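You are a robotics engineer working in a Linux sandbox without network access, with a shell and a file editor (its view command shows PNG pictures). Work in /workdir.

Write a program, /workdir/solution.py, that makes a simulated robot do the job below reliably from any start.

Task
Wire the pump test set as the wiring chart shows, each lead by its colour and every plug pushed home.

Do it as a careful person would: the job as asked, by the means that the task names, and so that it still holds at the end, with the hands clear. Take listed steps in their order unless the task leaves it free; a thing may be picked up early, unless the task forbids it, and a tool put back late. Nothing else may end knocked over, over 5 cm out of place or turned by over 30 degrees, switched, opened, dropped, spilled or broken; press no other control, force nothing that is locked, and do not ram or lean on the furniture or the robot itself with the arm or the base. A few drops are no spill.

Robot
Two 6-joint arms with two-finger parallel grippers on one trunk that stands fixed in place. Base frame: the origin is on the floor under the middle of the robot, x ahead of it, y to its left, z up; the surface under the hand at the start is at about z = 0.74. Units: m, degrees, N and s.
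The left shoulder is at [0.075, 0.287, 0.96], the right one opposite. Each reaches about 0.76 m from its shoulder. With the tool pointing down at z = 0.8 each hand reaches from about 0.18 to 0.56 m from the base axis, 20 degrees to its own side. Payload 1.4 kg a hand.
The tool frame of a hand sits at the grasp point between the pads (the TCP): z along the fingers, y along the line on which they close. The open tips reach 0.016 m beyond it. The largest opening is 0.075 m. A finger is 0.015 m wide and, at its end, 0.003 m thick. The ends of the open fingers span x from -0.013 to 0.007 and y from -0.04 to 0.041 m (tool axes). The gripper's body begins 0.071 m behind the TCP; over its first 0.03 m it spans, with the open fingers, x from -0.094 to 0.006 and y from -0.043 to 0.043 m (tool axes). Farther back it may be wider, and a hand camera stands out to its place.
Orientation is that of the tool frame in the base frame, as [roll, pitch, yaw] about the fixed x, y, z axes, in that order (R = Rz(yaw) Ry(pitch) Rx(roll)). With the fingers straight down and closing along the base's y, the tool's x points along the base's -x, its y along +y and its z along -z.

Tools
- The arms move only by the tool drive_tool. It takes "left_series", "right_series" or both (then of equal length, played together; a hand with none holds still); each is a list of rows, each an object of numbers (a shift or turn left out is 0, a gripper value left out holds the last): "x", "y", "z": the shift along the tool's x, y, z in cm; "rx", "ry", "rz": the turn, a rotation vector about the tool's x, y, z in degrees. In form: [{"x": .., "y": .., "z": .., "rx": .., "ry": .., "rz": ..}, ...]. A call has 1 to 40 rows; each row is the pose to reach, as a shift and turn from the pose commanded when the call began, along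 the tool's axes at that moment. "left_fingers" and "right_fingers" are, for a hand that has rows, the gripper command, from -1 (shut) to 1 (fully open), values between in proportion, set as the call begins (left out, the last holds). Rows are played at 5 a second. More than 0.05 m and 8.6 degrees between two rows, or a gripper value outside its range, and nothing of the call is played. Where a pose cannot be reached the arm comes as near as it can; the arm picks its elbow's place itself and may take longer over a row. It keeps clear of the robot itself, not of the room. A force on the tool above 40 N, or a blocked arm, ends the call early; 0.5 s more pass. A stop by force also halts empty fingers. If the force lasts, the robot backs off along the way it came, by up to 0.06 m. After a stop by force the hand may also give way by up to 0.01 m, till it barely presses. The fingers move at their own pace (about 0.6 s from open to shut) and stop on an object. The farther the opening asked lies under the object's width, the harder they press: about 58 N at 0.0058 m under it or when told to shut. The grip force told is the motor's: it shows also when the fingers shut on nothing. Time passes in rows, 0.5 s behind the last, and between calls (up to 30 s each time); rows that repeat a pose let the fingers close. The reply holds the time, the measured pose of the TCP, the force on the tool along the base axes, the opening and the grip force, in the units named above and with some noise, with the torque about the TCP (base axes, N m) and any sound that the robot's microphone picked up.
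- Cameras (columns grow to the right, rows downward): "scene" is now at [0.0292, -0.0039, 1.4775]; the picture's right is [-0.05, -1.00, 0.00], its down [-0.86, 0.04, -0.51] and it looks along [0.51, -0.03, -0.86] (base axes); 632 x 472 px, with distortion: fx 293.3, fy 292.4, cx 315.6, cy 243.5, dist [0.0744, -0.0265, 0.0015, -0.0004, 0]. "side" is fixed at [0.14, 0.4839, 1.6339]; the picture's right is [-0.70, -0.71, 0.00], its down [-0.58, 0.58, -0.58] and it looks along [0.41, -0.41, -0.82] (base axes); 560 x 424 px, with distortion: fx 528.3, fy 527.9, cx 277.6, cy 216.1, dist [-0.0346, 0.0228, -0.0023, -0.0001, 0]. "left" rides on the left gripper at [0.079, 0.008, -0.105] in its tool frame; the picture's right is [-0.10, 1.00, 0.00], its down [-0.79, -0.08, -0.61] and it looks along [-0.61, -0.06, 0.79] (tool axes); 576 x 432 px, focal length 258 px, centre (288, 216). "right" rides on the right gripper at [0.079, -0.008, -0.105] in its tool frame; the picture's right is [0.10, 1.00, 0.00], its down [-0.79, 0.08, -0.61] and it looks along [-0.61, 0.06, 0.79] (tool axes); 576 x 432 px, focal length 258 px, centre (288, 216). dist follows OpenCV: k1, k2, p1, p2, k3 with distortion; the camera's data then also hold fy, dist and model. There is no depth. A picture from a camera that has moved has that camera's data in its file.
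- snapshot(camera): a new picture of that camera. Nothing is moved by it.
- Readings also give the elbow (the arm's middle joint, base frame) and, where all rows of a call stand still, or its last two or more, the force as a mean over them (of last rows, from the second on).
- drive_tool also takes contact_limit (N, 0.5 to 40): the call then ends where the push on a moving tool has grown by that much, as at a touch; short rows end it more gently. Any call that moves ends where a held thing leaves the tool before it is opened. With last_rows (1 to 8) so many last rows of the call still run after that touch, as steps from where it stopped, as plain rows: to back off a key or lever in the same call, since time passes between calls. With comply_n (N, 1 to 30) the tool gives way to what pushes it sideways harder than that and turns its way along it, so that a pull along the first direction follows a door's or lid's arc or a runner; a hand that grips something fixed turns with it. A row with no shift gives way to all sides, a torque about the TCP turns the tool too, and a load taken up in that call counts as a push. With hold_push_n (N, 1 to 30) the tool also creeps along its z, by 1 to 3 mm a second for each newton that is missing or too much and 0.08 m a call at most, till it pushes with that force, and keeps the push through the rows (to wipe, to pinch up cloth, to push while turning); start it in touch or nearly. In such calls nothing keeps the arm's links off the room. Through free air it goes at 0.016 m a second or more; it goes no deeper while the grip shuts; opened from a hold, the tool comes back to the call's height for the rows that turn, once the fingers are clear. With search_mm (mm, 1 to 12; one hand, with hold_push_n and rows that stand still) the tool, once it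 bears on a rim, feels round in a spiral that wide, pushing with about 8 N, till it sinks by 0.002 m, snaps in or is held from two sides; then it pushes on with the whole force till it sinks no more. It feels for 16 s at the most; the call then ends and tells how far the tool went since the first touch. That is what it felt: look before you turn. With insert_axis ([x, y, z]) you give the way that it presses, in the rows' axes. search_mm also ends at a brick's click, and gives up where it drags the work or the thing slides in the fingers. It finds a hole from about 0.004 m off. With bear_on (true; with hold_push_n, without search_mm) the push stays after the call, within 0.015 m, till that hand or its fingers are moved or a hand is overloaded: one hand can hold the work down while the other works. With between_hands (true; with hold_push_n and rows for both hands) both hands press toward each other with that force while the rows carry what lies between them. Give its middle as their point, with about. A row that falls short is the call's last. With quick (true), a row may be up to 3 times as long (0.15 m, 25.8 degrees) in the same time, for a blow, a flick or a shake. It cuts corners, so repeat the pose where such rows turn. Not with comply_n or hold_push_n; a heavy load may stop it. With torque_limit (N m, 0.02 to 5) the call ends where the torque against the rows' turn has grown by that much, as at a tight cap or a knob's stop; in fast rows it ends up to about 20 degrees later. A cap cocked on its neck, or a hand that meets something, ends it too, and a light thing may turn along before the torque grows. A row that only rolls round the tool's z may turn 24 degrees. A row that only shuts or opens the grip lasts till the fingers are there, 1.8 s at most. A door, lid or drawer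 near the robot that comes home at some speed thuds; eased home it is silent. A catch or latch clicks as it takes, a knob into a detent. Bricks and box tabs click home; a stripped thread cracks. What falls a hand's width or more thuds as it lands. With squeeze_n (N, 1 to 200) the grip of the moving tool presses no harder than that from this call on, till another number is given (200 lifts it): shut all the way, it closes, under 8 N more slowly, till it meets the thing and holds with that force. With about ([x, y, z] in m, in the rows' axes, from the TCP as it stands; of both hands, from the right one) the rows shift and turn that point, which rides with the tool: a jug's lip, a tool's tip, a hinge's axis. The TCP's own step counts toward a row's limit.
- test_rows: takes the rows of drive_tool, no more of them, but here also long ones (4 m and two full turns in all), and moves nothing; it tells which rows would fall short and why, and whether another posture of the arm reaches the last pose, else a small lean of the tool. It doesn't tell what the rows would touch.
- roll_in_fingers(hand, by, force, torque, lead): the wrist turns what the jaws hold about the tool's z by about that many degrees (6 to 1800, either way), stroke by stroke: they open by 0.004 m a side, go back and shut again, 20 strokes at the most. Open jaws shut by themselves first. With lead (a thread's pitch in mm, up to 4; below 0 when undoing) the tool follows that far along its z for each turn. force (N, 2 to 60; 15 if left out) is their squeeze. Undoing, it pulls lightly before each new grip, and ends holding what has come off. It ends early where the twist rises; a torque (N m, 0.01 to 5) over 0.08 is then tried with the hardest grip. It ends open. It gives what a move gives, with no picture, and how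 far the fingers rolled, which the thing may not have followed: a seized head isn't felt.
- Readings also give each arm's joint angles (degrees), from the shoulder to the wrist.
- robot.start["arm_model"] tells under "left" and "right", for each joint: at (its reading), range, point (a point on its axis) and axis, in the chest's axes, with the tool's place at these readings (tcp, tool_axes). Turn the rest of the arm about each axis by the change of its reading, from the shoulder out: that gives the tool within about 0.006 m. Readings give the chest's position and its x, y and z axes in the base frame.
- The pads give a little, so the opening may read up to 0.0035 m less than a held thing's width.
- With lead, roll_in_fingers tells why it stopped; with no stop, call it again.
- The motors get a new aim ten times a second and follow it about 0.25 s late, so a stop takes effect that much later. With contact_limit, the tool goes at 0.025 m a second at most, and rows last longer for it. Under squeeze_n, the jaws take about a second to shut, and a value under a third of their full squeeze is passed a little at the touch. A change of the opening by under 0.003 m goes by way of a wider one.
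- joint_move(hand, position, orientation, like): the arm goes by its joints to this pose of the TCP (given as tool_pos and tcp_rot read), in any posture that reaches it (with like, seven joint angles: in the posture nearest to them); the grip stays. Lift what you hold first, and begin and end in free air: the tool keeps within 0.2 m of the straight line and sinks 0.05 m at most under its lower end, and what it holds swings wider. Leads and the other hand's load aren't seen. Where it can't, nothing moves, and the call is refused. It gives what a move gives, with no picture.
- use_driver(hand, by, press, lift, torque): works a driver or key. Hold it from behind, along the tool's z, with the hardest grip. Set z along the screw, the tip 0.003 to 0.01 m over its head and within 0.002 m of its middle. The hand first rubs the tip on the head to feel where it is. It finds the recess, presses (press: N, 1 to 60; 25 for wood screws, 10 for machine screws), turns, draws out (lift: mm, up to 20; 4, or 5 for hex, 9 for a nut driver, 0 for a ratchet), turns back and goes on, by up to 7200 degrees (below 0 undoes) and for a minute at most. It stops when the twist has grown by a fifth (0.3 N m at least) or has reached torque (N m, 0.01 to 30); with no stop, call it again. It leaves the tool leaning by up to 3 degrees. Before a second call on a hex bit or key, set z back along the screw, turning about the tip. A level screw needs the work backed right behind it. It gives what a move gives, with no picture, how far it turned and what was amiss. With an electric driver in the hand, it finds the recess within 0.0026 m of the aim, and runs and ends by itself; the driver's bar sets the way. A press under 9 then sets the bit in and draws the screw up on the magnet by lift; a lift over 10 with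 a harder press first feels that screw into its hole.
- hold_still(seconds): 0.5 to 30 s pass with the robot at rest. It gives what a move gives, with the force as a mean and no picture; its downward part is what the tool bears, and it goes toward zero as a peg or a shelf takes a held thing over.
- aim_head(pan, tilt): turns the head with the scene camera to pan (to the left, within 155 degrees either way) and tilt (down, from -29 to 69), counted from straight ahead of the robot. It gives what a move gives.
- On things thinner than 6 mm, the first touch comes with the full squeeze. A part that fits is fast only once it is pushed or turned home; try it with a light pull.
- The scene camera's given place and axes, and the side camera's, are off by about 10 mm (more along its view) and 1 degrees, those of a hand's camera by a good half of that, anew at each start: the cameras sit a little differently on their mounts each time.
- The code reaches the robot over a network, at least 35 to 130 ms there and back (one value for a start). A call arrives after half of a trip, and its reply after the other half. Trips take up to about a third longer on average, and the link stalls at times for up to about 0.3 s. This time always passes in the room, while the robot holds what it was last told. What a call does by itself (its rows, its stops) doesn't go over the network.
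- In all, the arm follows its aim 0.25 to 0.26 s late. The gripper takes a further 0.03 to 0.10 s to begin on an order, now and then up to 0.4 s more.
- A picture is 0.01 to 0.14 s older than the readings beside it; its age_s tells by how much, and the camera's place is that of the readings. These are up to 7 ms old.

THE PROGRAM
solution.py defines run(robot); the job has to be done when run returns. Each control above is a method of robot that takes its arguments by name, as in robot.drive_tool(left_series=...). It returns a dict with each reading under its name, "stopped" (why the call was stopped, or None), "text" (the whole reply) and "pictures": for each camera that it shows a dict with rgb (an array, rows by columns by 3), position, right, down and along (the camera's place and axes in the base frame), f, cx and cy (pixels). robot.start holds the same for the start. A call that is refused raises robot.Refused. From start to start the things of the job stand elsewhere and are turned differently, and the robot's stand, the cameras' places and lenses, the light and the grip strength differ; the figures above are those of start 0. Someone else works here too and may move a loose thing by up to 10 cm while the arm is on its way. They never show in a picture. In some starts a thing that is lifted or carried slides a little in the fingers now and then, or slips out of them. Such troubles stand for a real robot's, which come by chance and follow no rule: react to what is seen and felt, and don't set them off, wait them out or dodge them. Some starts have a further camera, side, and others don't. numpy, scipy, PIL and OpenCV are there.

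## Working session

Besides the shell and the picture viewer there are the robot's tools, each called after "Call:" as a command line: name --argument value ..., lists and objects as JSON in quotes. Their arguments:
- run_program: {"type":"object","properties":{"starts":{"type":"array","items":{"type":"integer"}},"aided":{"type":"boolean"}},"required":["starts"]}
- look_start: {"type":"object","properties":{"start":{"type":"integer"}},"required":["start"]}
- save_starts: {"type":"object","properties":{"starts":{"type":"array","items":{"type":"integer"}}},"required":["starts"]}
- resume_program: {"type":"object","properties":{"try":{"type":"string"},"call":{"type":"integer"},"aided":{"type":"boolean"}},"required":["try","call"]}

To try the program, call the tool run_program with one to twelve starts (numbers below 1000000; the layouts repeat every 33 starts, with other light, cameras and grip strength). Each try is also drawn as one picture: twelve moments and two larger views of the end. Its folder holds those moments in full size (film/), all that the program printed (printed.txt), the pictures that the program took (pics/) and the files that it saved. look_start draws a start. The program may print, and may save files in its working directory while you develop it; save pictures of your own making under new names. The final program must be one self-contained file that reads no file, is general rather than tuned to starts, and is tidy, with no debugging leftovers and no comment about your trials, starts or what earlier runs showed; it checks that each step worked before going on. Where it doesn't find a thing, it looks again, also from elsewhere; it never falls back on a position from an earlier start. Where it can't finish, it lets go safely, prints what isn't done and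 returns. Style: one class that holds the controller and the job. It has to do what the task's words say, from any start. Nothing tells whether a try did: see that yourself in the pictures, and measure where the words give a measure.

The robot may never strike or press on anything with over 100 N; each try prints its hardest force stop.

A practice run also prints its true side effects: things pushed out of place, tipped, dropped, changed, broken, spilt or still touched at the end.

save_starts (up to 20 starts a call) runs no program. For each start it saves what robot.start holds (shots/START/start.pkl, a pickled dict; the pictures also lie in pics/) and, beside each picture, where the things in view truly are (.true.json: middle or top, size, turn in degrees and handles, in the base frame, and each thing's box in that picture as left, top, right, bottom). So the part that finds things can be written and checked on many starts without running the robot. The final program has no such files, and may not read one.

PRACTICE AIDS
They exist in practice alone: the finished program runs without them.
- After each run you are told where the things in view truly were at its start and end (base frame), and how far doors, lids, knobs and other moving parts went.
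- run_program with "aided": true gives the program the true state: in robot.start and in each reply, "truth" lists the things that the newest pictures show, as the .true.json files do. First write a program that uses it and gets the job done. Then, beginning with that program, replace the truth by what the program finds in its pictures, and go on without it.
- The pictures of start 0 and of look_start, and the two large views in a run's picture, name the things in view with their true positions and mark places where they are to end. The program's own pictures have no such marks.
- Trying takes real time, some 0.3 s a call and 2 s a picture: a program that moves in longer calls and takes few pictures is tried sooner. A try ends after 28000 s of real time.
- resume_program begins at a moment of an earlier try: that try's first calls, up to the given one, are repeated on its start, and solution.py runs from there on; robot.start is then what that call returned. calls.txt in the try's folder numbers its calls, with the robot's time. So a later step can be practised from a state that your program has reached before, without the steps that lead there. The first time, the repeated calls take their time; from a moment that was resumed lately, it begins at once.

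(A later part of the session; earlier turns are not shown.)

```bash
cd /workdir && sed -n 258,332p src/p5_job.py && cat src/p1_head.py
```

```text
        seen = inv(self.pose(hand)) @ plug.pose
        self.learn(hand, 0.002 ** 2, height)
        plug.pose = frame((self.pose(hand) @ seen)[:3, 3], heading(self.pose(hand) @ seen))

    def straddle(self, plug, grasp):
        """Set the open fingers down on both sides of a plug, again if they are too far off."""
        def offset():
            centre = frame(GRIP_POINT)
            return (inv(plug.pose @ centre) @ self.pose(hand) @ inv(grasp.pose) @ centre)[:3, 3]

        hand, shift = grasp.hand, np.array([-0.004, 0])
        for allowed in (0.0035, 0.0045, 0.0055, 0.0065):
            self.settle(hand, raised(plug.pose @ frame((*shift, 0)) @ grasp.pose, 0.014), 0.0015)
            landed = self.land(hand, plug.pose[2, 3] - PLUG_RADIUS)
            shift = 0.7 * (shift - offset()[:2])
            self.follow_plug(hand, plug, 0.009, landed)
            along, across, height = np.abs(offset())
            self.debug5 = offset(), shift
            if landed and height < 0.001:
                self.learn_bench(hand, plug)
            if along < (allowed if grasp.direct else 0.0065) and across < 0.0035 and height < 0.0055:
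                return
            self.move(hand, raised(self.pose(hand), 0.018))
        raise Setback(f"the fingers did not come down beside the {plug.colour} plug")

    def approach(self, plug, grasp):
        """Come over a plug and see it from there. Tells if it lies as the grasp was planned for."""
        hand, planned = grasp.hand, frame((*plug.pose[:2, 3], TABLE + PLUG_RADIUS), heading(plug.pose))
        self.set_gap(hand, PICK_GAP)
        self.travel(hand, raised(planned @ grasp.pose, 0.065) @ frame((0.01, 0, -0.008)))
        for height, least in ((0.04, LIKELY), (0.022, FAINT + 0.2)):
            plug.pose = planned
            if self.follow_plug(hand, plug, 0.04) > least:
                break
            self.move(hand, raised(planned @ grasp.pose, height))
        else:
            self.forget(plug.colour)
            self.ghosts.append(Record(colour=plug.colour, pose=planned))
            return False
        change = inv(planned) @ plug.pose
        if abs(change[1, 3]) > 0.025 or abs(change[0, 3]) > 0.04 or abs(heading(change)) > 12:
            return False
        self.settle(hand, raised(plug.pose @ grasp.pose, 0.022), 0.005)
        self.follow_plug(hand, plug, 0.014)
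        return self.clearances([plug.pose @ grasp.pose], self.hand_points(PICK_GAP))[0] > 0

    def pick(self, plug, grasp):
        """Grasp a lying plug and lift it. Gives its pose in the tool frame, or None if it has moved."""
        if not self.approach(plug, grasp):
            return None
        hand = grasp.hand
        self.straddle(plug, grasp)
        self.set_gap(hand, 0)
        if self.gap(hand) > GRIP_GAPS[1]:
            # A cable is caught beside the plug: grip again just above it.
            self.set_gap(hand, PICK_GAP)
            self.settle(hand, raised(self.pose(hand), 0.0055), 0.001)
            self.set_gap(hand, 0)
        self.forget(plug.colour)
        if not GRIP_GAPS[0] < self.gap(hand) < GRIP_GAPS[1]:
            self.set_gap(hand, PICK_GAP)
            raise Setback(f"the fingers did not close on the {plug.colour} plug alone")
        lying = inv(self.pose(hand)) @ plug.pose
        self.move(hand, raised(self.pose(hand), 0.06))
        pitch = np.degrees(np.arctan2(lying[2, 0], -lying[0, 0]))
        return frame(lying[:3, 3] * [1, 0, 1]) @ inv(hand_frame((0, 0, 0), tilt=pitch))

    def lay_down(self, grasp, wish):
        """Bring a held plug down on a bare place near a wished one; gives where that is."""
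        place, pose = self.resting_place(grasp, wish)
        self.travel(grasp.hand, raised(pose, 0.055))
        self.move(grasp.hand, raised(pose, 0.02), pace=0.5)
        self.land(grasp.hand, TABLE + 0.005)
        return place
"""Wire the pump test set: find the boxes, read their labels, and plug in five leads.

Poses are 4 x 4 matrices. A plug's frame lies where its pin leaves the body, a socket's
frame on the panel; both have x along the pin and z up, so they coincide when it is home.
"""
from collections import Counter
from itertools import product
from types import SimpleNamespace as Record

import cv2
import numpy as np
from numpy.linalg import inv, norm
from scipy.optimize import linear_sum_assignment
from scipy.spatial.transform import Rotation

HANDS = ("left", "right")
SIDE = {"left": 1, "right": -1}
TABLE = 0.74

# The arms: joint stiffness (N m / rad), how far a joint's reading may be off and its play
# (rad), and a posture from which inverse kinematics starts.
STIFFNESS = np.array([80, 80, 80, 10, 10, 10])
JOINT_ERROR, JOINT_PLAY = np.radians([1, 1.3, 1.3, 2, 2, 2.2]), np.radians(0.4)
POSTURE = np.radians([0, 25, 110, 20, 90, 0])

# The wiring chart: the two sockets of each lead.
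CHART = {
    "red": (("ARRAY", "*"), ("CONTROLLER", "P+")),
    "black": (("ARRAY", "_"), ("CONTROLLER", "P-")),
    "brown": (("CONTROLLER", "U"), ("MOTOR", "U")),
    "blue": (("CONTROLLER", "V"), ("MOTOR", "V")),
    "yellow": (("CONTROLLER", "W"), ("MOTOR", "W")),
}

# Front panels: width, sockets from left to right, and the labels to be found over them.
PANELS = {
    "ARRAY": (0.096, (0.021, -0.021), ("*", "_")),
    "CONTROLLER": (0.234, (0.09, 0.05, -0.01, -0.05, -0.09), ("P+", "P-", "U", "V", "W")),
    "MOTOR": (0.136, (0.042, 0.0, -0.042), ("U", "V", "W")),
}
# What stands on a box: how far behind its panel that begins, and how high above the sockets.
ROOFS = {"ARRAY": (0, 0.054), "CONTROLLER": (0.004, 0.074), "MOTOR": (0.015, 0.1)}
SOCKET_HEIGHT, SOCKET_RADIUS, PANEL_TOP = 0.045, 0.009, 0.054
LABEL_LINE, TITLE_LINE, INK_PIXEL = 0.0147, 0.0355, 0.00025
LETTER_UNITS = {"ARRAY": 0.000965, "CONTROLLER": 0.00094, "MOTOR": 0.00094}

# A plug: its pin, and its body, boot and cable as prisms of (sides, (x, radius), (x, radius)).
PIN, BODY, PLUG_RADIUS, LEAD = 0.016, 0.03, 0.0063, 0.486
PLUG_PARTS = ((8, (0, 0.0064), (-BODY, 0.0068)), (16, (-BODY, 0.0046), (-0.043, 0.0026)),
              (16, (-0.043, 0.0024), (-0.049, 0.0024)))
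PLUG_BLOCK = (-0.05, -0.007, -0.007), (0.002, 0.007, 0.007)

# How each colour differs from the bench in log(R/G), log(G/B): direction and strength.
TINTS = {"red": (-3, 0.9), "black": (-126, 0.25), "brown": (26, 0.28), "blue": (-133, 0.9),
         "yellow": (89, 0.95)}
VEIL, FAINT_EDGE = 20, 0.012
# How clear a sighting of a plug has to be to be followed, to be noted, and to end the search.
FAINT, LIKELY, CERTAIN = 0.62, 0.95, 1.3

# The strip of the bench that is mapped, in cells of this size.
CELL = 0.002
BENCH = np.mgrid[0.16:0.56:CELL, -0.7:0.76:CELL, TABLE + PLUG_RADIUS:1:1][..., 0].transpose(1, 2, 0)

# One finger in the tool frame, with y counted outward from its pad.
FINGER_BACK = np.array([(0.004, 0.0022, 0.0155), (0.004, 0.007, -0.0114), (0.004, 0.0098, -0.0194),
                        (0.004, 0.0188, -0.0407), (0.003, 0.026, -0.054), (0.003, 0.026, -0.068)])
FINGER_FRONT = np.array([(0.003, 0, 0.0157), (-0.0074, 0, 0.0155), (-0.0205, 0, 0.0009),
                         (-0.0437, 0.001, -0.0276), (-0.064, 0, -0.041), (-0.089, 0, -0.048)])
# The gripper's body and the camera, as opposite corners.
HAND_BLOCKS = (((-0.094, -0.044, -0.13), (0.006, 0.044, -0.071)),
               ((0.052, -0.028, -0.14), (0.1, 0.028, -0.095)))
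FULL_GAP, PICK_GAP, GRIP_GAPS = 0.075, 0.024, (0.009, 0.0138)

# A plug is held with the fingers tilted along it and its front this far ahead of the TCP.
TILT, OVERHANG, GRIP_POINT = 37, 0.029, (-0.022, 0, 0)
# Where the pin feels for the hole, in mm to the left of and above the socket's middle as seen.
FEELING = ((0, -1.5), (0, -1.5), (0, -3.5), (0, 1), (2.5, -1.5), (-2.5, -1.5), (0, -5.5))
# The push that feels for it, as (advance, force).
PROBE = ((0.007, 1), (0.011, 5), (0.016, 10), (0.017, 16), (0.017, 16), (0.014, 0))
# The pushes that follow, as (force, upward or downward lean, how deep the pin has to be by then).
SHOVES = ((24, 5, 0.003), (27, 9, 0.006), (30, 11, 0.008), (30, 12, 0.009))


def arc(x, y, a, b, start, end):
    angles = np.radians(np.linspace(start, end, 16))
    return list(zip(x + a * np.cos(angles), y + b * np.sin(angles)))


def bowl(low, right):
    bend = arc(right - 3.4, (12.95 + low) / 2, 3.4, (12.95 - low) / 2, 90, -90)
    return [(2.8, 12.95), *bend, (2.8, low)]


# The lettering of the panels as (advance, strokes); "*" and "_" are a lone plus and minus.
STEM = [(2.85, -2), (2.85, 16)]
GLYPHS = {
    "A": (14.8, [[(1.3, -2), (7.4, 14.4), (13.5, -2)], [(4, 4.7), (11, 4.7)]]),
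    "C": (14.8, [arc(7.9, 7.05, 5.6, 6.1, 30, 330)]),
    "E": (13.7, [STEM, [(2.8, 12.95), (11.2, 12.95)], [(2.8, 7.1), (10.6, 7.1)],
                 [(2.8, 1.15), (11.6, 1.15)]]),
    "L": (12.5, [STEM, [(2.8, 1.15), (10.7, 1.15)]]),
    "M": (17.1, [STEM, [(3.4, 15), (8.5, 0.2), (13.7, 15)], [(14.3, -2), (14.3, 16)]]),
    "N": (14.8, [STEM, [(3, 14), (11.9, 0)], [(12.1, -2), (12.1, 16)]]),
    "O": (15.9, [arc(7.95, 7.05, 5.65, 6.1, 0, 180), arc(7.95, 7.05, 5.65, 6.1, 180, 360)]),
    "P": (13.7, [STEM, bowl(6.1, 11.5)]),
    "R": (14.8, [STEM, bowl(6.5, 12.1), [(8.8, 6.3), (13.8, -2)]]),
    "T": (12.5, [[(6.25, -2), (6.25, 13)], [(1.5, 12.95), (11, 12.95)]]),
    "U": (14.8, [[(2.7, 16), *arc(7.4, 5.2, 4.7, 4.2, 180, 360), (12.1, 16)]]),
    "V": (13.7, [[(1, 16), (6.85, 0), (12.7, 16)]]),
    "W": (19.3, [[(1.1, 16), (5.4, -0.4), (9.65, 14.4), (13.9, -0.4), (18.2, 16)]]),
    "Y": (11.8, [[(-1.1, 16), (4.95, 6.2), (11, 16)], [(4.95, 6.2), (4.95, -2)]]),
    "+": (12.0, [[(2, 6.8), (10, 6.8)], [(6, 2.8), (6, 10.8)]]),
    "-": (6.8, [[(2, 5.3), (4.8, 5.3)]]),
    "*": (12.4, [[(1.6, 7.7), (10.4, 7.7)], [(6, 3.3), (6, 12.1)]]),
    "_": (12.0, [[(1, 6.65), (11, 6.65)]]),
}


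def frame(position=(0, 0, 0), yaw=0.0, roll=0.0, tilt=0.0):
    """A pose turned to the left by yaw, rolled about its x, then with its x raised by tilt."""
    pose = np.eye(4)
    pose[:3, :3] = Rotation.from_euler("ZXY", [yaw, roll, -tilt], degrees=True).as_matrix()
    pose[:3, 3] = position
    return pose


def hand_frame(position, yaw=0.0, roll=0.0, tilt=0.0):
    """A tool pose: fingers straight down at tilt 0, pointing along yaw at tilt 90."""
    return frame(position, yaw, roll, tilt) @ np.diag([-1.0, 1, -1, 1])


def hand_angles(pose):
    """The yaw, roll and tilt of a tool pose."""
    turn = Rotation.from_matrix(pose[:3, :3] * [-1, 1, -1])
    return turn.as_euler("ZXY", degrees=True) * [1, 1, -1]


def twist(step):
    pose = np.eye(4)
    pose[:3, :3], pose[:3, 3] = Rotation.from_rotvec(step[3:6]).as_matrix(), step[:3]
    return pose


def untwist(pose):
    return np.r_[pose[:3, 3], Rotation.from_matrix(pose[:3, :3]).as_rotvec()]


def carry(pose, points):
    return np.asarray(points) @ pose[:3, :3].T + pose[:3, 3]


def heading(pose):
    return np.degrees(np.arctan2(pose[1, 0], pose[0, 0]))


def doubt(millimetres, degrees):
    """The covariance of a pose, along and about its own axes."""
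    return np.diag(np.r_[np.ones(3) * millimetres / 1000, np.ones(3) * np.radians(degrees)] ** 2)


def project(view, points):
    local = (np.asarray(points) - view.eye[:3, 3]) @ view.eye[:3, :3]
    return view.centre + view.focal * local[..., :2] / np.maximum(local[..., 2:], 1e-3)


def sample(image, pixels):
    grid = np.clip(pixels, -9, 9999).astype(np.float32).reshape(len(pixels), -1, 2)
    values = cv2.remap(image, grid, None, cv2.INTER_LINEAR, borderMode=cv2.BORDER_REPLICATE)
    return values.reshape(pixels.shape[:-1] + image.shape[2:])


def segments(line, length):
    """Cut a polyline into pieces of about that length: (starts, ends)."""
    cuts = [np.linspace(a, b, max(2, int(round(norm(b - a) / length)) + 1))
            for a, b in zip(line[:-1], line[1:])]
    return np.vstack([cut[:-1] for cut in cuts]), np.vstack([cut[1:] for cut in cuts])


def ramp(value, zero, one):
    return np.clip((value - zero) / (one - zero), 0, 1)


def raised(pose, height, back=0.0):
    return frame((-back, 0, height)) @ pose


def middle(plug_pose):
    return carry(plug_pose, (-BODY / 2, 0, 0))


def corners(low, high):
    return np.array(list(product(*zip(low, high))))


class Setback(Exception):
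    """A step did not work out."""
```

```bash
cd /workdir && cat src/p2_arm.py
```

```text
class Wiring:
    """The controller of both arms and the wiring job."""

    def __init__(self, robot):
        self.robot, self.reply = robot, robot.start
        self.arms = {hand: self.load_arm(hand) for hand in HANDS}
        # What is learnt on the way: each arm's joint errors, then each box's x, y and yaw.
        self.state = np.zeros(21)
        self.state_cov = np.diag(np.r_[JOINT_ERROR, JOINT_ERROR, (0.1, 0.1, 0.02) * 3] ** 2)
        self.boxes, self.sockets, self.plugs, self.ghosts = {}, [], [], []
        self.clutter = np.ones(BENCH.shape[:2], np.float32)
        # The hands that are free, the leads drawn out so far, and what has failed how badly.
        self.hands, self.draws, self.trouble, self.sounds = HANDS, [], Counter(), ""

    # ------------------------------------------------------------------ arms

    def load_arm(self, hand):
        start = self.robot.start
        model, chest = start["arm_model"][hand], frame(start["chest position"])
        chest[:3, :3] = np.transpose(start["chest axes"])
        used = np.flatnonzero(norm(model["axis"], axis=1) > 0.5)
        axes = np.array(model["axis"])[used] @ chest[:3, :3].T
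        tool = frame(model["tcp"])
        tool[:3, :3] = Rotation.from_matrix(np.transpose(model["tool_axes"])).as_matrix()
        mount = inv(self.read_pose(hand)) @ self.camera_pose(start["pictures"][hand])
        return Record(used=used, at=np.radians(model["at"])[used], tool=chest @ tool,
                      limits=np.radians(model["range"])[used].T, told_mount=mount, mount=mount,
                      points=carry(chest, model["point"])[used], slot=6 * HANDS.index(hand) + np.arange(6),
                      axes=axes / norm(axes, axis=1, keepdims=True))

    def read_pose(self, hand):
        pose = frame(self.reply[hand + "_tool_pos"])
        pose[:3, :3] = Rotation.from_euler("xyz", self.reply[hand + "_tcp_rot"], True).as_matrix()
        return pose

    def angles(self, hand):
        return np.radians(self.reply[hand + "_joint angles"])[self.arms[hand].used]

    def gap(self, hand):
        return self.reply[hand + "_finger_gap"]

    def holding(self, hand):
        return self.gap(hand) > 0.003 and self.reply[hand + "_finger_force"] > 20

    def forward(self, hand, angles, point=(0, 0, 0)):
        """The tool's pose at these joint angles, and the Jacobian of a point on the tool."""
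        arm, pose, links = self.arms[hand], np.eye(4), np.tile(np.eye(4), (6, 1, 1))
        links[:, :3, :3] = Rotation.from_rotvec(arm.axes * (angles - arm.at)[:, None]).as_matrix()
        links[:, :3, 3] = arm.points - np.einsum("nij,nj->ni", links[:, :3, :3], arm.points)
        points, axes = [], []
        for link, origin, axis in zip(links, arm.points, arm.axes):
            pose = pose @ link
            points.append(carry(pose, origin))
            axes.append(pose[:3, :3] @ axis)
        pose = pose @ arm.tool
        return pose, np.hstack([np.cross(axes, carry(pose, point) - points), axes]).T

    def inverse(self, hand, target, angles=POSTURE):
        """The joint angles for a tool pose, and the degrees they keep from their limits."""
        weights = np.array([1, 1, 1, 0.2, 0.2, 0.2])
        for _ in range(25):
            pose, slopes = self.forward(hand, angles)
            error = weights * np.r_[(target - pose)[:3, 3], untwist(target @ inv(pose))[3:]]
            if norm(error) < 5e-5:
                return angles, self.margin(hand, angles)
            slopes = weights[:, None] * slopes
            step = np.linalg.solve(slopes.T @ slopes + 1e-4 * np.eye(6), slopes.T @ error)
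            angles = angles + step * min(1, 0.5 / np.abs(step).max())
        return angles, -90

    def margin(self, hand, angles):
        low, high = self.arms[hand].limits
        return np.degrees(np.minimum(angles - low, high - angles).min())

    def correction(self, hand, angles, state):
        """What takes the tool's pose as read to where the tool truly is."""
        truly = self.forward(hand, angles + state[self.arms[hand].slot])[0]
        return truly @ inv(self.forward(hand, angles)[0])

    def pose(self, hand):
        return self.correction(hand, self.angles(hand), self.state) @ self.read_pose(hand)

    def as_read(self, hand, pose):
        """What the readings will tell when the tool truly has this pose."""
        angles = self.inverse(hand, pose, self.angles(hand))[0] - self.state[self.arms[hand].slot]
        return inv(self.correction(hand, angles, self.state)) @ pose

    def learn(self, hand, noise, misfit):
        """A Kalman update of the state, by a misfit that would be zero if it were right."""
        rest = misfit(self.state)
        slopes = np.transpose([(misfit(self.state + step) - rest) / 1e-5 for step in np.eye(21) * 1e-5])
        play = slopes[:, self.arms[hand].slot] * JOINT_PLAY
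        spread = slopes @ self.state_cov @ slopes.T + noise + play @ play.T
        surprise = rest @ np.linalg.solve(spread, rest) / len(rest)
        self.debug3 = surprise
        gain = self.state_cov @ slopes.T @ inv(spread) / max(1, surprise / 3)
        self.state = self.state - gain @ rest
        self.state_cov = self.state_cov - gain @ slopes @ self.state_cov

    def play(self, hand, steps, **options):
        """Drive a hand through poses that are given in its present tool frame."""
        units = np.r_[np.full(3, 100), np.full(3, np.degrees(1))]
        rows = [dict(zip(("x", "y", "z", "rx", "ry", "rz"), (untwist(step) * units).tolist()))
                for step in steps]
        try:
            self.reply = self.robot.drive_tool(**{hand + "_series": rows}, **options)
        except self.robot.Refused as refusal:
            raise Setback(f"a move of the {hand} hand was refused ({refusal})") from refusal
        self.sounds += str(self.reply.get("heard", ""))

    def set_gap(self, hand, width):
        if abs(self.gap(hand) - width) > 0.002:
            self.play(hand, [np.eye(4)], **{hand + "_fingers": 2 * width / FULL_GAP - 1})

    @staticmethod
    def path(poses, pace=1.0):
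        """Evenly spaced tool poses from the first of these poses through the others."""
        points, rows = [np.r_[pose[:3, 3], hand_angles(pose)] for pose in poses], []
        for start, end in zip(points, points[1:]):
            count = max(norm((end - start)[:3]) / 0.03, np.abs(end - start)[3:].sum() / 8) / pace
            rows += [hand_frame(point[:3], *point[3:])
                     for point in np.linspace(start, end, int(count) + 2)[1:]]
        return rows

    def move(self, hand, *poses, pace=1.0):
        """Move through poses; with a lead in hand in short stretches, in case it catches."""
        way = [self.read_pose(hand)] + [self.as_read(hand, pose) for pose in poses]
        rows = way[:1] + self.path(way, pace)
        stretch, allowed = (int(2 / pace), 0.035) if self.holding(hand) else (40, 0.055)
        for first in range(0, len(rows) - 1, stretch):
            start, *part = rows[first:first + stretch + 1]
            self.play(hand, [inv(start) @ row for row in part])
            if self.reply["stopped"]:
                raise Setback(f"the {hand} hand met something ({self.reply['stopped']})")
            if norm((self.read_pose(hand) - part[-1])[:3, 3]) > allowed:
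                back = self.path([part[-1], self.read_pose(hand)])[:40]
                self.play(hand, [inv(part[-1]) @ row for row in back])
                raise Setback(f"the {hand} hand was held back")

    def settle(self, hand, target, tolerance, point=(0, 0, 0)):
        """Repeat a move until a point of the tool is there, in spite of sag and friction."""
        for _ in range(6):
            error = inv(self.pose(hand)) @ target
            if norm(carry(error, point) - point) < tolerance and norm(untwist(error)[3:]) < 0.025:
                return
            self.move(hand, target, pace=0.4)

    def pressing(self, hand, angles, point, force):
        """The joint angles to aim at, so that the soft joints press with a force at a point."""
        return angles + self.forward(hand, angles, point)[1][:3].T @ force / STIFFNESS

    def push(self, hand, point, axes, stages, pace=1.0):
        """Press a point of the tool through stages of (advance, force ahead, leftward, upward)."""
        def aim(stage):
            there = self.inverse(hand, frame(axes[:3, 0] * stage[0]) @ start, angles)[0]
            there = self.pressing(hand, there, point, axes[:3, :3] @ stage[1:])
            return inv(start) @ self.forward(hand, there)[0]

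        angles, steps, stages = self.angles(hand), [], np.array([(0, 0, 0, 0), *stages])
        start = self.forward(hand, angles)[0]
        for stage, following in zip(stages, stages[1:]):
            change = untwist(inv(aim(stage)) @ aim(following)) / pace
            count = max(norm(change[:3]) / 0.043, norm(change[3:]) / 0.135,
                        abs(following[0] - stage[0]) / 0.0025)
            steps += map(aim, np.linspace(stage, following, int(count) + 2)[1:])
        self.play(hand, steps[:40])

    # ------------------------------------------------------------------ keeping clear

    def hand_points(self, gap):
        """Points along the edges of the fingers, the gripper's body and the camera."""
        lines = [self.finger(part, side, gap) for part in (FINGER_BACK, FINGER_FRONT) for side in (1, -1)]
        lines += [corners(*block)[[0, 1, 3, 2, 6, 7, 5, 4, 0, 2, 3, 7, 6, 4, 5, 1]] for block in HAND_BLOCKS]
        return np.vstack([np.r_[segments(line, 0.01)[0], line] for line in lines])

    def fingertip_level(self, pose, gap):
        tips = np.r_[FINGER_BACK[:1], FINGER_FRONT[:2]]
        return min(carry(pose, self.finger(tips, side, gap))[:, 2].min() for side in (1, -1))

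    def blocks(self):
        """The boxes and the plugs in them, as (pose, lower corner, upper corner)."""
        for name, box in self.boxes.items():
            pose, half, (behind, top) = self.box_pose(box), PANELS[name][0] / 2 + 0.002, ROOFS[name]
            yield pose, (0, -half, -SOCKET_HEIGHT), (0.1, half, PANEL_TOP)
            yield pose, (behind, -half, 0), (0.1, half, top)
        for socket in self.sockets:
            if socket.done:
                yield self.socket_pose(socket), *PLUG_BLOCK

    def clearances(self, poses, points):
        """For each tool pose, how near these points of the hand come to a box or a plug in one."""
        cloud, gaps = np.array([carry(pose, points) for pose in poses]), [np.ones(len(poses))]
        for pose, low, high in self.blocks():
            local = carry(inv(pose), cloud)
            gaps.append(norm(local - np.clip(local, low, high), axis=2).min(axis=1))
        return np.min(gaps, axis=0)

    def within_reach(self, hand, pose):
        """The pose, drawn toward the middle of the arm's range as far as it has to be."""
        inward = np.r_[(0.27, 0.29 * SIDE[hand]) - pose[:2, 3], 0]
        for share in np.arange(0, 0.7, 0.04):
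            if self.inverse(hand, frame(share * inward) @ pose)[1] > 1:
                return frame(share * inward) @ pose
        return pose

    def travel(self, hand, goal, load=np.zeros((0, 3))):
        """Go to a pose by the most direct way that is clear, with an idle other hand parked."""
        for other in set(self.hands) - {hand}:
            self.park(other)
        start, points = self.pose(hand), np.r_[self.hand_points(self.gap(hand)), load]
        wanted, best = min(0.03, 0.9 * self.clearances([start, goal], points).min()), (-1, None)
        for lift in (None, (0.01, 0.03), (0.02, 0.06), (0.06, 0.03), (0.06, 0.09), (0.11, 0.05)):
            way = [self.within_reach(hand, raised(end, *lift)) for end in (start, goal) if lift] + [goal]
            room = self.clearances(self.path([start, *way], 0.5), points).min()
            best = max(best, (room, way), key=lambda option: option[0])
            if room >= wanted:
                break
        self.move(hand, *best[1])

    def park(self, hand):
        start, goal = self.pose(hand), hand_frame((0.25, 0.42 * SIDE[hand], 0.96), tilt=10)
        if norm(start[:3, 3] - goal[:3, 3]) > 0.05:
            self.move(hand, self.within_reach(hand, raised(start, max(0, 0.91 - start[2, 3]), 0.03)), goal)
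```

```bash
cd /workdir && cat src/p3_see.py src/p4_plugs.py
```

```text
    # ------------------------------------------------------------------ seeing

    def look(self, hand):
        """A picture of a hand's camera with the tool's pose and a mask of the usable pixels."""
        picture = self.robot.snapshot(camera=hand)["pictures"][hand]
        return self.make_view(hand, picture, self.gap(hand))

    @staticmethod
    def camera_pose(picture):
        pose = frame(picture["position"])
        axes = np.array([picture["right"], picture["down"], picture["along"]]).T
        pose[:3, :3] = Rotation.from_matrix(axes).as_matrix()
        return pose

    def make_view(self, hand, picture, gap):
        rgb = picture["rgb"].astype(np.float32)
        tones = np.log(np.maximum(cv2.GaussianBlur(rgb, (0, 0), 0.7) - VEIL, 6))
        view = Record(hand=hand, read=self.camera_pose(picture) @ inv(self.arms[hand].told_mount),
                      angles=self.angles(hand), focal=picture["f"], rgb=rgb,
                      centre=np.array([picture["cx"], picture["cy"]]), wood=None, grain=None,
                      dark=-np.log(rgb.mean(axis=2) + 5), chroma=-np.diff(tones, axis=2),
                      free=np.ones(rgb.shape[:2], np.float32))
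        tool = self.place(view)
        view.free[:2] = view.free[-2:] = view.free[:, :2] = view.free[:, -2:] = 0
        for side in (1, -1):
            back, front = (self.finger(part, side, gap) for part in (FINGER_BACK, FINGER_FRONT))
            self.blank(view, carry(tool, np.r_[back[:3], front[:4]]))
            self.blank(view, carry(tool, np.r_[back[2:], front[3:]]))
        body = np.array(list(product((0.008, -0.09), (-0.046, 0.046), (-0.058, -0.11))))
        self.blank(view, carry(tool, body))
        return view

    def place(self, view):
        """Set a view's tool and camera poses by the present calibration."""
        view.tool = self.correction(view.hand, view.angles, self.state) @ view.read
        view.eye = view.tool @ self.arms[view.hand].mount
        return view.tool

    @staticmethod
    def finger(points, side, gap):
        return (points + [0, gap / 2, 0]) * [1, side, 1]

    @staticmethod
    def blank(view, corners):
        """Mark the pixels behind a convex thing as unusable."""
        hull = cv2.convexHull(np.clip(project(view, corners), -9e3, 9e3).round().astype(np.int32))
        cv2.fillConvexPoly(view.free, hull, 0)
        cv2.polylines(view.free, [hull], True, 0, 4)

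    @staticmethod
    def edge_pixels(view, pose, edges):
        """The middles and outward normals, in the picture, of a model's edge pieces."""
        start, end = (project(view, carry(pose, points)) for points in edges)
        along = (end - start) / np.maximum(norm(end - start, axis=1, keepdims=True), 1e-6)
        return (start + end) / 2, along[:, ::-1] * [1, -1]

    def fit(self, view, image, outline, pose, cov, reaches, contrast, masked=True, guess=None,
            swell=0.4):
        """Refine a pose so that the model's outline lies on falling edges of the image.

        pose and cov are what is known beforehand. Returns the new pose, its covariance,
        and the share of the visible outline that has found its edge.
        """
        known, pose = pose, pose if guess is None else guess
        weight = np.zeros((7, 7))
        weight[:6, :6], weight[6, 6] = inv(cov), 1 / swell ** 2
        for reach in reaches:
            edges = outline(pose)
            pixels, normals = self.edge_pixels(view, pose, edges)
            steps = np.arange(-reach - 1, reach + 1.01, 0.25)
            lines = pixels[:, None] + steps[:, None] * normals[:, None]
            profile = sample(image, lines)
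            fall, steps = profile[:, :-8] - profile[:, 8:], steps[4:-4]
            best = np.argmax(fall * (1 - 0.4 * (steps / reach) ** 2), axis=1)
            peak = fall[np.arange(len(best)), best]
            near = np.abs(steps - steps[best, None]) <= 1.25
            crest = np.maximum(fall - 0.6 * peak[:, None], 0) * near + 1e-9
            offset = crest @ steps / crest.sum(axis=1)
            visible = np.ones(len(best), bool)
            if masked:
                visible = sample(view.free, pixels[:, None])[:, 0] > 0.9
            found = visible & (peak > contrast) & (best > 0) & (best < len(steps) - 1)
            middles = (edges[0] + edges[1]) / 2
            moved = [project(view, carry(pose @ twist(step), middles)) for step in np.eye(6) * 1e-5]
            rest = project(view, carry(pose, middles))
            slopes = np.c_[np.sum((moved - rest) * normals, axis=2).T / 1e-5, np.ones(len(best))]
            pull, step = weight @ np.r_[untwist(inv(pose) @ known), 0], np.zeros(7)
            for _ in range(4):
                trust = found / (1 + ((offset - slopes @ step) / (0.4 * reach)) ** 2) ** 2
                information = slopes.T @ (trust[:, None] * slopes) + weight
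                step = np.linalg.solve(information, slopes.T @ (trust * offset) + pull)
            pose = pose @ twist(step)
        self.debug = pixels, normals, offset - slopes @ step, found, visible, step[6]
        matched = found & (np.abs(offset - slopes @ step) < 0.9)
        return pose, inv(information)[:6, :6], matched.sum() / max(visible.sum(), 12)

    def slide(self, view, image, edges, pose, across, along, contrast):
        """Shift a model across and along the line of sight to its strongest edges."""
        sight = pose[:3, 3] - view.eye[:3, 3]
        scale = sight @ view.eye[:3, 2] / view.focal
        span = np.arange(-(across / scale // 1.5), across / scale // 1.5 + 1) * 1.5
        shifts, found = np.array(list(product(span, span))), []
        for depth in np.linspace(-along, along, 2 * round(along / 0.006) + 1):
            placed = frame(sight / norm(sight) * depth) @ pose
            pixels, normals = self.edge_pixels(view, placed, edges)
            inside, outside = (sample(image, shifts[:, None] + pixels + normals * step)
                               for step in (-2, 2))
            scores = np.clip((inside - outside) / contrast, -1, 1).mean(axis=1)
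            shift = shifts[np.argmax(scores)] * scale * (1 + depth / norm(sight))
            found.append((scores.max(), frame(view.eye[:3, :2] @ shift) @ placed))
        return max(found, key=lambda item: item[0])

    def calibrate(self, view):
        """Find how the camera sits on the hand from the outline of the open fingers."""
        line, gap = np.r_[FINGER_BACK[3::-1], FINGER_FRONT[:4]], self.gap(view.hand)
        pieces = [segments(self.finger(line, side, gap)[::-side], 0.002) for side in (1, -1)]
        edges = [np.vstack(part) for part in zip(*pieces)]
        _, guess = self.slide(view, view.dark, edges, view.tool, 0.02, 0.024, 0.3)
        tool, _, share = self.fit(view, view.dark, lambda pose: edges, view.tool, doubt(6, 0.4),
                                  (6, 4, 3, 2, 2), 0.1, masked=False, guess=guess)
        if share > 0.6:
            self.arms[view.hand].mount = inv(tool) @ view.eye
        return share > 0.6

    # ------------------------------------------------------------------ panels

    @staticmethod
    def draw_panel(name, labels):
        """The ink on a panel, from its top down to just below the sockets."""
        (width, places, _), unit = PANELS[name], LETTER_UNITS[name]
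        ink = np.zeros((round((PANEL_TOP + 0.012) / INK_PIXEL), round(width / INK_PIXEL)), np.uint8)

        def pixels(points):
            spots = (np.array(points) * [1, -1] + [width / 2, PANEL_TOP]) / INK_PIXEL - 0.5
            return np.round(spots * 16).astype(np.int32)

        words = [(name, 0, TITLE_LINE)] + [(w, -y, LABEL_LINE) for w, y in zip(labels, places)]
        for word, middle, line in words:
            layer = np.zeros_like(ink)
            left = middle - unit * sum(GLYPHS[letter][0] for letter in word) / 2
            for advance, strokes in map(GLYPHS.get, word):
                lines = [pixels(np.array(stroke) * unit + [left, line]) for stroke in strokes]
                cv2.polylines(layer, lines, False, 255, 9, cv2.LINE_AA, 4)
                left += advance * unit
            top, bottom = pixels([(0, line + 14.2 * unit), (0, line)])[:, 1] // 16 + 1
            ink[top:bottom] |= layer[top:bottom]
        for y in places:
            cv2.circle(ink, pixels((-y, 0)), int(SOCKET_RADIUS / INK_PIXEL * 16), 255, -1,
                       cv2.LINE_AA, 4)
        return ink.astype(np.float32) / 255

    def panel_model(self, name, labels=()):
        """A panel's ink as a template of 1 mm pixels and as edge pieces in its own frame."""
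        ink = self.draw_panel(name, labels)
        fine = cv2.resize(cv2.GaussianBlur(ink, (0, 0), 1.2), None, fx=2, fy=2) > 0.5
        starts, ends = [], []
        for contour in cv2.findContours(fine.astype(np.uint8), cv2.RETR_LIST,
                                        cv2.CHAIN_APPROX_NONE)[0]:
            spots = (contour[::-12, 0] + 0.5) * INK_PIXEL / 2
            line = np.c_[np.zeros(len(spots)), [PANELS[name][0] / 2, PANEL_TOP] - spots]
            starts.append(line)
            ends.append(np.roll(line, -1, axis=0))
        template = cv2.resize(ink, None, fx=0.25, fy=0.25, interpolation=cv2.INTER_AREA)
        return Record(name=name, labels=labels, edges=(np.vstack(starts), np.vstack(ends)),
                      slot=12 + 3 * list(PANELS).index(name) + np.arange(3),
                      template=cv2.GaussianBlur(template, (0, 0), 0.9))

    @staticmethod
    def rectify(view, pose, size, margin):
        """The ink that the picture shows on a panel's plane, in pixels of 1 mm."""
        (rows, columns), (wider, taller) = size, margin
        y, z = np.meshgrid(columns / 2 - 0.5 - np.arange(-wider, columns + wider),
                           PANEL_TOP * 1000 - 0.5 - np.arange(-taller, rows + taller))
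        pixels = project(view, carry(pose, np.stack([0 * y, y, z], axis=2) / 1000))
        ink = cv2.morphologyEx(sample(view.dark, pixels), cv2.MORPH_TOPHAT, np.ones((21, 21)))
        return np.minimum(ink, 0.35) * sample(view.free, pixels)

    def match_panel(self, view, model, poses, margin):
        """Search the planes of these poses for a panel: (likeness, its pose)."""
        found = []
        for pose in poses:
            ink = self.rectify(view, pose, model.template.shape, margin)
            scores = cv2.matchTemplate(ink + 1e-3 * (np.indices(ink.shape)[1] % 2 > 0).astype(
                np.float32), model.template, cv2.TM_CCOEFF_NORMED)
            _, score, _, spot = cv2.minMaxLoc(scores)
            found.append((score, pose @ frame(np.r_[0, np.subtract(margin, spot) / 1000])))
        return max(found, key=lambda item: item[0])

    def fit_panel(self, view, model, pose, cov, guess=None, reaches=(4, 3, 2.5, 2, 1.5, 1.5)):
        return self.fit(view, view.dark, lambda _: model.edges, pose, cov, reaches, 0.05,
                        guess=guess)

    def find_panel(self, view, name):
        """Look for a box anywhere ahead of the camera, read its labels, and note it."""
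        model, (x, y, _) = self.panel_model(name), view.eye[:3, 3]
        planes = [frame((x + ahead, y, TABLE + SOCKET_HEIGHT), yaw, roll)
                  for ahead in np.arange(0.14, 0.40, 0.02) for yaw in (-18, -6, 6, 18)
                  for roll in (-3, 3)]
        score, pose = self.match_panel(view, model, planes, (200, 36))
        planes = [pose @ frame((ahead, 0, 0), yaw, roll) for ahead in np.linspace(-0.012, 0.012, 5)
                  for yaw in (-6, 0, 6) for roll in (-3, 0, 3)]
        score, pose = self.match_panel(view, model, planes, (12, 12))
        if score < 0.5:
            return
        pose, _, share = self.fit_panel(view, model, pose, doubt(15, (3, 3, 8)))
        labels, lead = self.read_labels(view, name, pose)
        self.debug2 = score, share, lead, labels, pose
        if share > 0.6 and lead > 0.1:
            box = self.boxes[name] = self.panel_model(name, labels)
            self.state[box.slot[:2]] = pose[:2, 3]

    def box_pose(self, box, state=None):
        x, y, yaw = (self.state if state is None else state)[box.slot]
        return frame((x, y, TABLE + SOCKET_HEIGHT), np.degrees(yaw))

    def spot_panel(self, view, box, margin=30):
        """A known panel's pose and covariance as this view shows it, or None."""
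        pose, steps = self.box_pose(box), np.linspace(-1, 1, 5) * margin / 30
        middles = project(view, carry(pose, box.edges[0]))
        if np.mean(sample(view.free, middles[None])) < 0.3:
            return None
        planes = [pose @ frame((0.02 * ahead, 0, 0), 4 * yaw, 4 * roll)
                  for ahead in steps for yaw in steps[::2] for roll in steps]
        score, guess = self.match_panel(view, box, planes, (margin, margin))
        pose, cov, share = self.fit_panel(view, box, pose, doubt(20, 6), guess)
        self.debug2 = score, share
        return (pose, cov) if score > 0.4 and share > 0.6 else None

    def learn_panel(self, view, box, margin=30):
        """Improve the calibration and a box's place by this view; gives the panel as seen."""
        found = self.spot_panel(view, box, margin)
        if found is None:
            return None
        seen = inv(view.tool) @ found[0]
        self.learn(view.hand, found[1] + doubt(1.5, 0.7), lambda state: untwist(
            inv(self.correction(view.hand, view.angles, state) @ view.read @ seen)
            @ self.box_pose(box, state)))
        return self.place(view) @ seen

    def read_labels(self, view, name, pose):
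        """The labels from left to right, and how far that reading leads any swap of two."""
        width, places, words = PANELS[name]
        scores = np.zeros((len(places), len(words)))
        for column, word in enumerate(words):
            template = self.panel_model(name, [word] * len(places)).template
            ink = self.rectify(view, pose, template.shape, (0, 0))
            for row, y in enumerate(places):
                middle = round((width / 2 - y) * 1000)
                scores[row, column] = cv2.matchTemplate(
                    ink[21:44, middle - 16:middle + 16], template[23:42, middle - 14:middle + 14],
                    cv2.TM_CCOEFF_NORMED).max()
        order = linear_sum_assignment(-scores)[1]
        scores = scores[:, order]
        swaps = np.diag(scores)[:, None] + np.diag(scores) - scores - scores.T
        lead = np.min(swaps + 9 * np.eye(len(order))) * (np.diag(scores).min() > 0.6)
        return [words[index] for index in order], lead


    # ------------------------------------------------------------------ plugs

    @staticmethod
    def off_wood(view):
        """How each pixel's chroma differs from that of the bench."""
        if view.wood is None:
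            pixels = project(view, BENCH[40::8, 60:-60:8])
            view.wood = np.median(sample(view.chroma, pixels)[sample(view.free, pixels) > 0.9], axis=0)
        return view.chroma - view.wood

    def tint(self, view, colour):
        """How much each pixel has a lead's colour: 0 on the bench, about 1 on the lead."""
        angle, strength = TINTS[colour]
        axes = frame(yaw=angle)[:2, :2].astype(np.float32) / strength
        along, across = np.moveaxis(self.off_wood(view) @ axes, 2, 0)
        too_strong = ramp(cv2.dilate(along, np.ones((5, 5))), 2.1, 2.7)
        stray = np.maximum(np.abs(across) - 0.17 / strength, 0)
        return (np.clip(along - 1.5 * stray, -0.3, 1.3) * (1 - too_strong)).astype(np.float32)

    def cues(self, view, colour):
        """Each pixel's tint, and how a sharp edge runs there as cosine and sine of twice its angle."""
        if view.grain is None:
            tones = np.log(view.rgb + 5)
            tones = cv2.GaussianBlur(tones, (0, 0), 0.5) - cv2.GaussianBlur(tones, (0, 0), 3)
            dx, dy = (cv2.Scharr(tones, -1, *order) / 32 for order in ((1, 0), (0, 1)))
            tensor = np.stack([dx * dx - dy * dy, 2 * dx * dy, dx * dx + dy * dy], axis=2)
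            tensor = cv2.GaussianBlur(tensor.mean(axis=3), (0, 0), 0.6)
            view.grain = tensor[..., :2] / (tensor[..., 2:] + FAINT_EDGE ** 2)
        return np.dstack([self.tint(view, colour), view.grain])

    def plug_edges(self, view, pose):
        """The pieces of a plug's edges in sight, and for each the side (if any) where it ends."""
        eye, hulls, pieces, owners = carry(inv(pose), view.eye[:3, 3]), [], [], []
        for part, (count, *ends) in enumerate(PLUG_PARTS):
            angles = (np.arange(count) + 0.5) * 2 * np.pi / count
            ring = np.c_[np.zeros(count), np.cos(angles), np.sin(angles)]
            front, rear = (ring * radius + [x, 0, 0] for x, radius in ends)
            outward = np.cross(np.roll(front, -1, axis=0) - front, front - rear)
            facing = np.sum(outward * (eye - front), axis=1) > 0
            lines = [np.stack([front, rear], 1)[facing ^ np.roll(facing, 1) | facing & (part == 0)]]
            for rim, shown in ((front, eye[0] > front[0, 0]), (rear, eye[0] < rear[0, 0])):
                lines.append(np.stack([rim, np.roll(rim, -1, axis=0)], 1)[(facing | shown) & (part < 2)])
            lines = np.vstack(lines)
            lengths = norm(np.diff(project(view, carry(pose, lines)), axis=1), axis=2)[:, 0]
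            for (start, end), cuts in zip(lines, 1 + np.minimum(lengths // 3, 12)):
                points = start + np.arange(cuts + 1)[:, None] * (end - start) / cuts
                pieces += zip(points, points[1:])
                owners += [part] * int(cuts)
            pixels = project(view, carry(pose, np.r_[front, rear])).astype(np.float32)
            hulls.append(cv2.convexHull(pixels)[:, 0])
        edges, hidden, covered = np.swapaxes(pieces, 0, 1), False, False
        pixels, normals = self.edge_pixels(view, pose, edges)
        spots = np.array([pixels - 0.2 * normals, pixels + 0.2 * normals])
        for part, hull in enumerate(hulls):
            legs, rays = np.roll(hull, -1, axis=0) - hull, spots[:, :, None] - hull
            inside = np.all(legs[:, 0] * rays[..., 1] > legs[:, 1] * rays[..., 0], axis=2)
            nearer = np.subtract(owners, part) * (eye[0] - edges[0, :, 0]) > 0
            hidden, covered = hidden | inside.all(axis=0) & nearer, covered | inside
        return edges[:, ~hidden], (1.0 * covered[0] - covered[1])[~hidden]

    def plug_marks(self, view, poses):
        """Where the edges of a plug lie in the picture, at poses that are near the first."""
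        edges, sides = self.plug_edges(view, poses[0])
        start, end = (project(view, points @ poses[:, :3, :3].swapaxes(1, 2) + poses[:, None, :3, 3])
                      for points in edges)
        lengths = norm(end - start, axis=2) + 1e-6
        dx, dy = np.moveaxis(end - start, 2, 0) / lengths
        crosswise = edges[0, :, 0] == edges[1, :, 0]
        return Record(pixels=(start + end) / 2, lengths=lengths * (1 + 1.5 * crosswise), rim=sides != 0,
                      outward=np.dstack([dy, -dx]) * sides[:, None],
                      grain=np.dstack([dy * dy - dx * dx, -2 * dx * dy]))

    def likeness(self, view, cues, poses):
        """For each pose, how well sharp edges and how well the tint show a plug there."""
        marks = self.plug_marks(view, poses)
        inner, outer = (np.minimum(sample(cues, marks.pixels + step * marks.outward)[..., 0], 0.8)
                        for step in (-2, 2))
        values = np.array([np.sum(sample(cues, marks.pixels)[..., 1:] * marks.grain, axis=2),
                           np.clip((inner - outer) / 0.4, -1, 1)])
        lengths = np.array([marks.lengths, marks.lengths * marks.rim])
        seen = lengths * sample(view.free, marks.pixels)
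        return np.sum(values * seen, axis=2) / np.maximum(seen.sum(axis=2), 0.8 * lengths.sum(axis=2))

    def sweep_plug(self, view, cues, pose, across):
        """Shift a plug across the line of sight to where it fits best: (score, pose)."""
        marks = self.plug_marks(view, pose[None])
        scale = (middle(pose) - view.eye[:3, 3]) @ view.eye[:3, 2] / view.focal
        pixels, lengths, reach = marks.pixels[0], marks.lengths[0], int(min(across / scale, 80))
        low = np.floor(pixels.min(axis=0)) - 3
        columns, rows = np.minimum(pixels.max(axis=0) - low + 4, 200).astype(int)
        template = np.zeros((rows, columns, 3), np.float32)
        stamps = [(0, np.c_[0 * lengths, marks.grain[0]] / lengths.sum())]
        stamps += [(step, np.outer(marks.rim, [-0.3 * step, 0, 0]) / (lengths @ marks.rim))
                   for step in (-2, 2)]
        for step, values in stamps:
            u, v = np.minimum(pixels + step * marks.outward[0] - low, 199).round().astype(int).T
            np.add.at(template, (v, u), values * lengths[:, None])
        window = np.dstack(np.meshgrid(*(np.arange(-reach, size + reach) for size in (columns, rows))))
        scores = cv2.matchTemplate(sample(cues, window + low) * sample(view.free, window + low)[..., None],
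                                   template, cv2.TM_CCORR)
        _, score, _, spot = cv2.minMaxLoc(scores)
        return score, frame(view.eye[:3, :2] @ np.subtract(spot, reach) * scale) @ pose

    def refine_plug(self, view, cues, guess, known, cov):
        """Climb from a guess to the likeliest pose of a plug that is known roughly."""
        pivot, dice = frame((-BODY, 0, 0)), np.random.default_rng(0)
        sight = carry(inv(guess @ pivot), view.eye[:3, 3])
        spread = doubt(0.7, 3)
        spread[:3, :3] += np.outer(sight, sight) * 0.04 ** 2
        spread, best = inv(inv(spread) + inv(cov)), untwist(inv(known @ pivot) @ guess @ pivot)
        for _ in range(6):
            steps = np.r_[[best], dice.multivariate_normal(best, spread, 300)]
            poses = np.tile(np.eye(4), (len(steps), 1, 1))
            poses[:, :3, :3], poses[:, :3, 3] = Rotation.from_rotvec(steps[:, 3:]).as_matrix(), steps[:, :3]
            poses = known @ pivot @ poses @ inv(pivot)
            sharp, tinted = self.likeness(view, cues, poses)
            scores = sharp + tinted / 2 - 0.01 * np.sum(steps @ inv(cov) * steps, axis=1)
            top = np.argsort(-scores)[:20]
            best, away = steps[top[0]], steps[top] - steps[top[0]]
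            spread = away.T @ away / len(top) + spread / 20
        return Record(pose=poses[top[0]], sharp=sharp[top[0]], tinted=tinted[top[0]], score=scores[top[0]],
                      clear=(sharp + tinted)[top[0]])

    def match_plug(self, view, cues, known, cov, turns, depths, across):
        """Search for a plug round a pose: turned, nearer or farther, and shifted in the picture."""
        pivot, guesses = frame((-BODY / 2, 0, 0)), []
        sight = (known @ pivot)[:3, 3] - view.eye[:3, 3]
        for turn, depth in product(turns, depths):
            pose = frame(sight * depth) @ known @ pivot @ turn @ inv(pivot)
            score, pose = self.sweep_plug(view, cues, pose, across)
            step = untwist(inv(known @ pivot) @ pose @ pivot)
            guesses.append((score - 0.01 * step @ inv(cov + doubt(2, 2)) @ step, pose))
        guesses.sort(key=lambda guess: -guess[0])
        return max((self.refine_plug(view, cues, pose, known, cov) for _, pose in guesses[:2]),
                   key=lambda found: found.score)

    @staticmethod
    def bench_pixels(view):
        """Where a view shows each cell of the bench, and which of them it shows well."""
        pixels = project(view, BENCH)
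        return pixels, (sample(view.free, pixels) > 0.9) & (norm(BENCH - view.eye[:3, 3], axis=2) < 0.33)

    def thick_spots(self, view, tint):
        """Places on the bench where the colour lies wider than a cable and no wider than a plug."""
        pixels, shown = self.bench_pixels(view)
        shown &= sample(tint, pixels) > 0.4
        places, pixels, spots = BENCH[shown][:30000], pixels[shown][:30000], []
        if not len(places):
            return spots
        scale = view.focal / ((places - view.eye[:3, 3]) @ view.eye[:3, 2])
        circle = np.array(arc(0, 0, 1, 1, 0, 337.5)) * scale[:, None, None]
        inner, outer = (np.minimum(sample(tint, pixels[:, None] + circle * radius), 1)
                        for radius in (0.004, 0.016))
        scores = np.sort(inner)[:, :8].mean(axis=1) - np.sort(outer)[:, 6]
        while scores.max() > 0.25 and len(spots) < 4:
            spots.append(places[np.argmax(scores)])
            scores[norm(places - spots[-1], axis=1) < 0.024] = 0
        return spots

    @staticmethod
    def tail(view, tint, pose):
        """How well a cable, straight or bent, leaves the rear of a lying plug."""
        bend, run = np.meshgrid(np.linspace(-24, 24, 13), np.linspace(0.006, 0.03, 9), indexing="ij")
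        points = np.dstack([-0.043 - run, bend * run * (run + 0.006) / 2, -run / 10])
        return np.minimum(sample(tint, project(view, carry(pose, points))), 0.8).mean(axis=1).max()

    def find_plugs(self, view, colour):
        """The loose plugs of a colour that a view shows."""
        cues, plugs = self.cues(view, colour), []
        for spot in self.thick_spots(view, cues[..., 0]):
            tries = [self.sweep_plug(view, cues, frame(spot, yaw) @ frame((BODY / 2, 0, 0)), 0.012)
                     for yaw in range(0, 360, 12)]
            pose = max(tries, key=lambda item: item[0] + self.tail(view, cues[..., 0], item[1]) / 2)[1]
            known = frame((*pose[:2, 3], spot[2]), heading(pose))
            found = self.refine_plug(view, cues, pose, known, doubt((12, 12, 4), (2, 3, 12)))
            ahead, behind = (self.tail(view, cues[..., 0], found.pose @ end)
                             for end in (frame((-BODY, 0, 0), 180), np.eye(4)))
            plugs.append(Record(colour=colour, clear=found.clear - max(0, ahead - behind) / 2,
                                pose=frame(found.pose[:3, 3], heading(found.pose))))
        return plugs

    def blank_leads(self, view, colour):
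        """Mark the pixels of the other bright leads, which may hang before a plug, as unusable."""
        for other, (_, strength) in TINTS.items():
            if other != colour and strength > 0.5:
                view.free[cv2.dilate(self.tint(view, other), np.ones((3, 3))) > 0.65] = 0

    @staticmethod
    def level(view, pose, plane, limits):
        """Slide a seen plug along the line of sight, which tells little, toward its plane."""
        point = carry(pose, GRIP_POINT)
        sight, height = point - view.eye[:3, 3], carry(inv(plane), point)[2]
        return frame(-sight * np.clip(height, *limits) / (sight @ plane[:3, 2])) @ pose

    def follow_plug(self, hand, plug, across, landed=False):
        """Find a lying plug again from close by; gives how clearly it shows."""
        view, steps = self.look(hand), np.linspace(-1, 1, 5)
        turns = [frame(yaw=yaw) for yaw in np.arange(-700 * across, 700 * across + 2, 4)]
        cov = doubt((600 * across, 600 * across, 2 + 120 * across), (4, 4, 500 * across))
        self.blank_leads(view, plug.colour)
        found = self.match_plug(view, self.cues(view, plug.colour), plug.pose, cov, turns,
                                steps * 4.5 * across, across)
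        self.debug4 = view, found
        if found.clear > FAINT:
            plane = frame((0, 0, self.fingertip_level(view.tool, self.gap(hand)) + PLUG_RADIUS))
            pose = self.level(view, found.pose, plane, (-0.002, 0.0007) if landed else (0, 0))
            plug.pose = frame(middle(pose), heading(pose)) @ frame((BODY / 2, 0, 0))
        return found.clear

    def follow_grip(self, view, colour, grip, plane):
        """See how a held plug sits in the fingers now; it lies in a known plane of the tool."""
        turns = [frame(tilt=tilt) for tilt in range(-16, 17, 4)]
        found = self.match_plug(view, self.cues(view, colour) * np.float32([0, 1, 1]), view.tool @ grip,
                                doubt((3, 0.4, 2), (2, 3.5, 1.2)), turns, (-0.05, 0, 0.05), 0.008)
        self.debug4 = view, found
        pose = found.pose if found.sharp > 0.3 else view.tool @ grip
        return inv(view.tool) @ self.level(view, pose, view.tool @ plane, (-0.0035, 0.0035))
```

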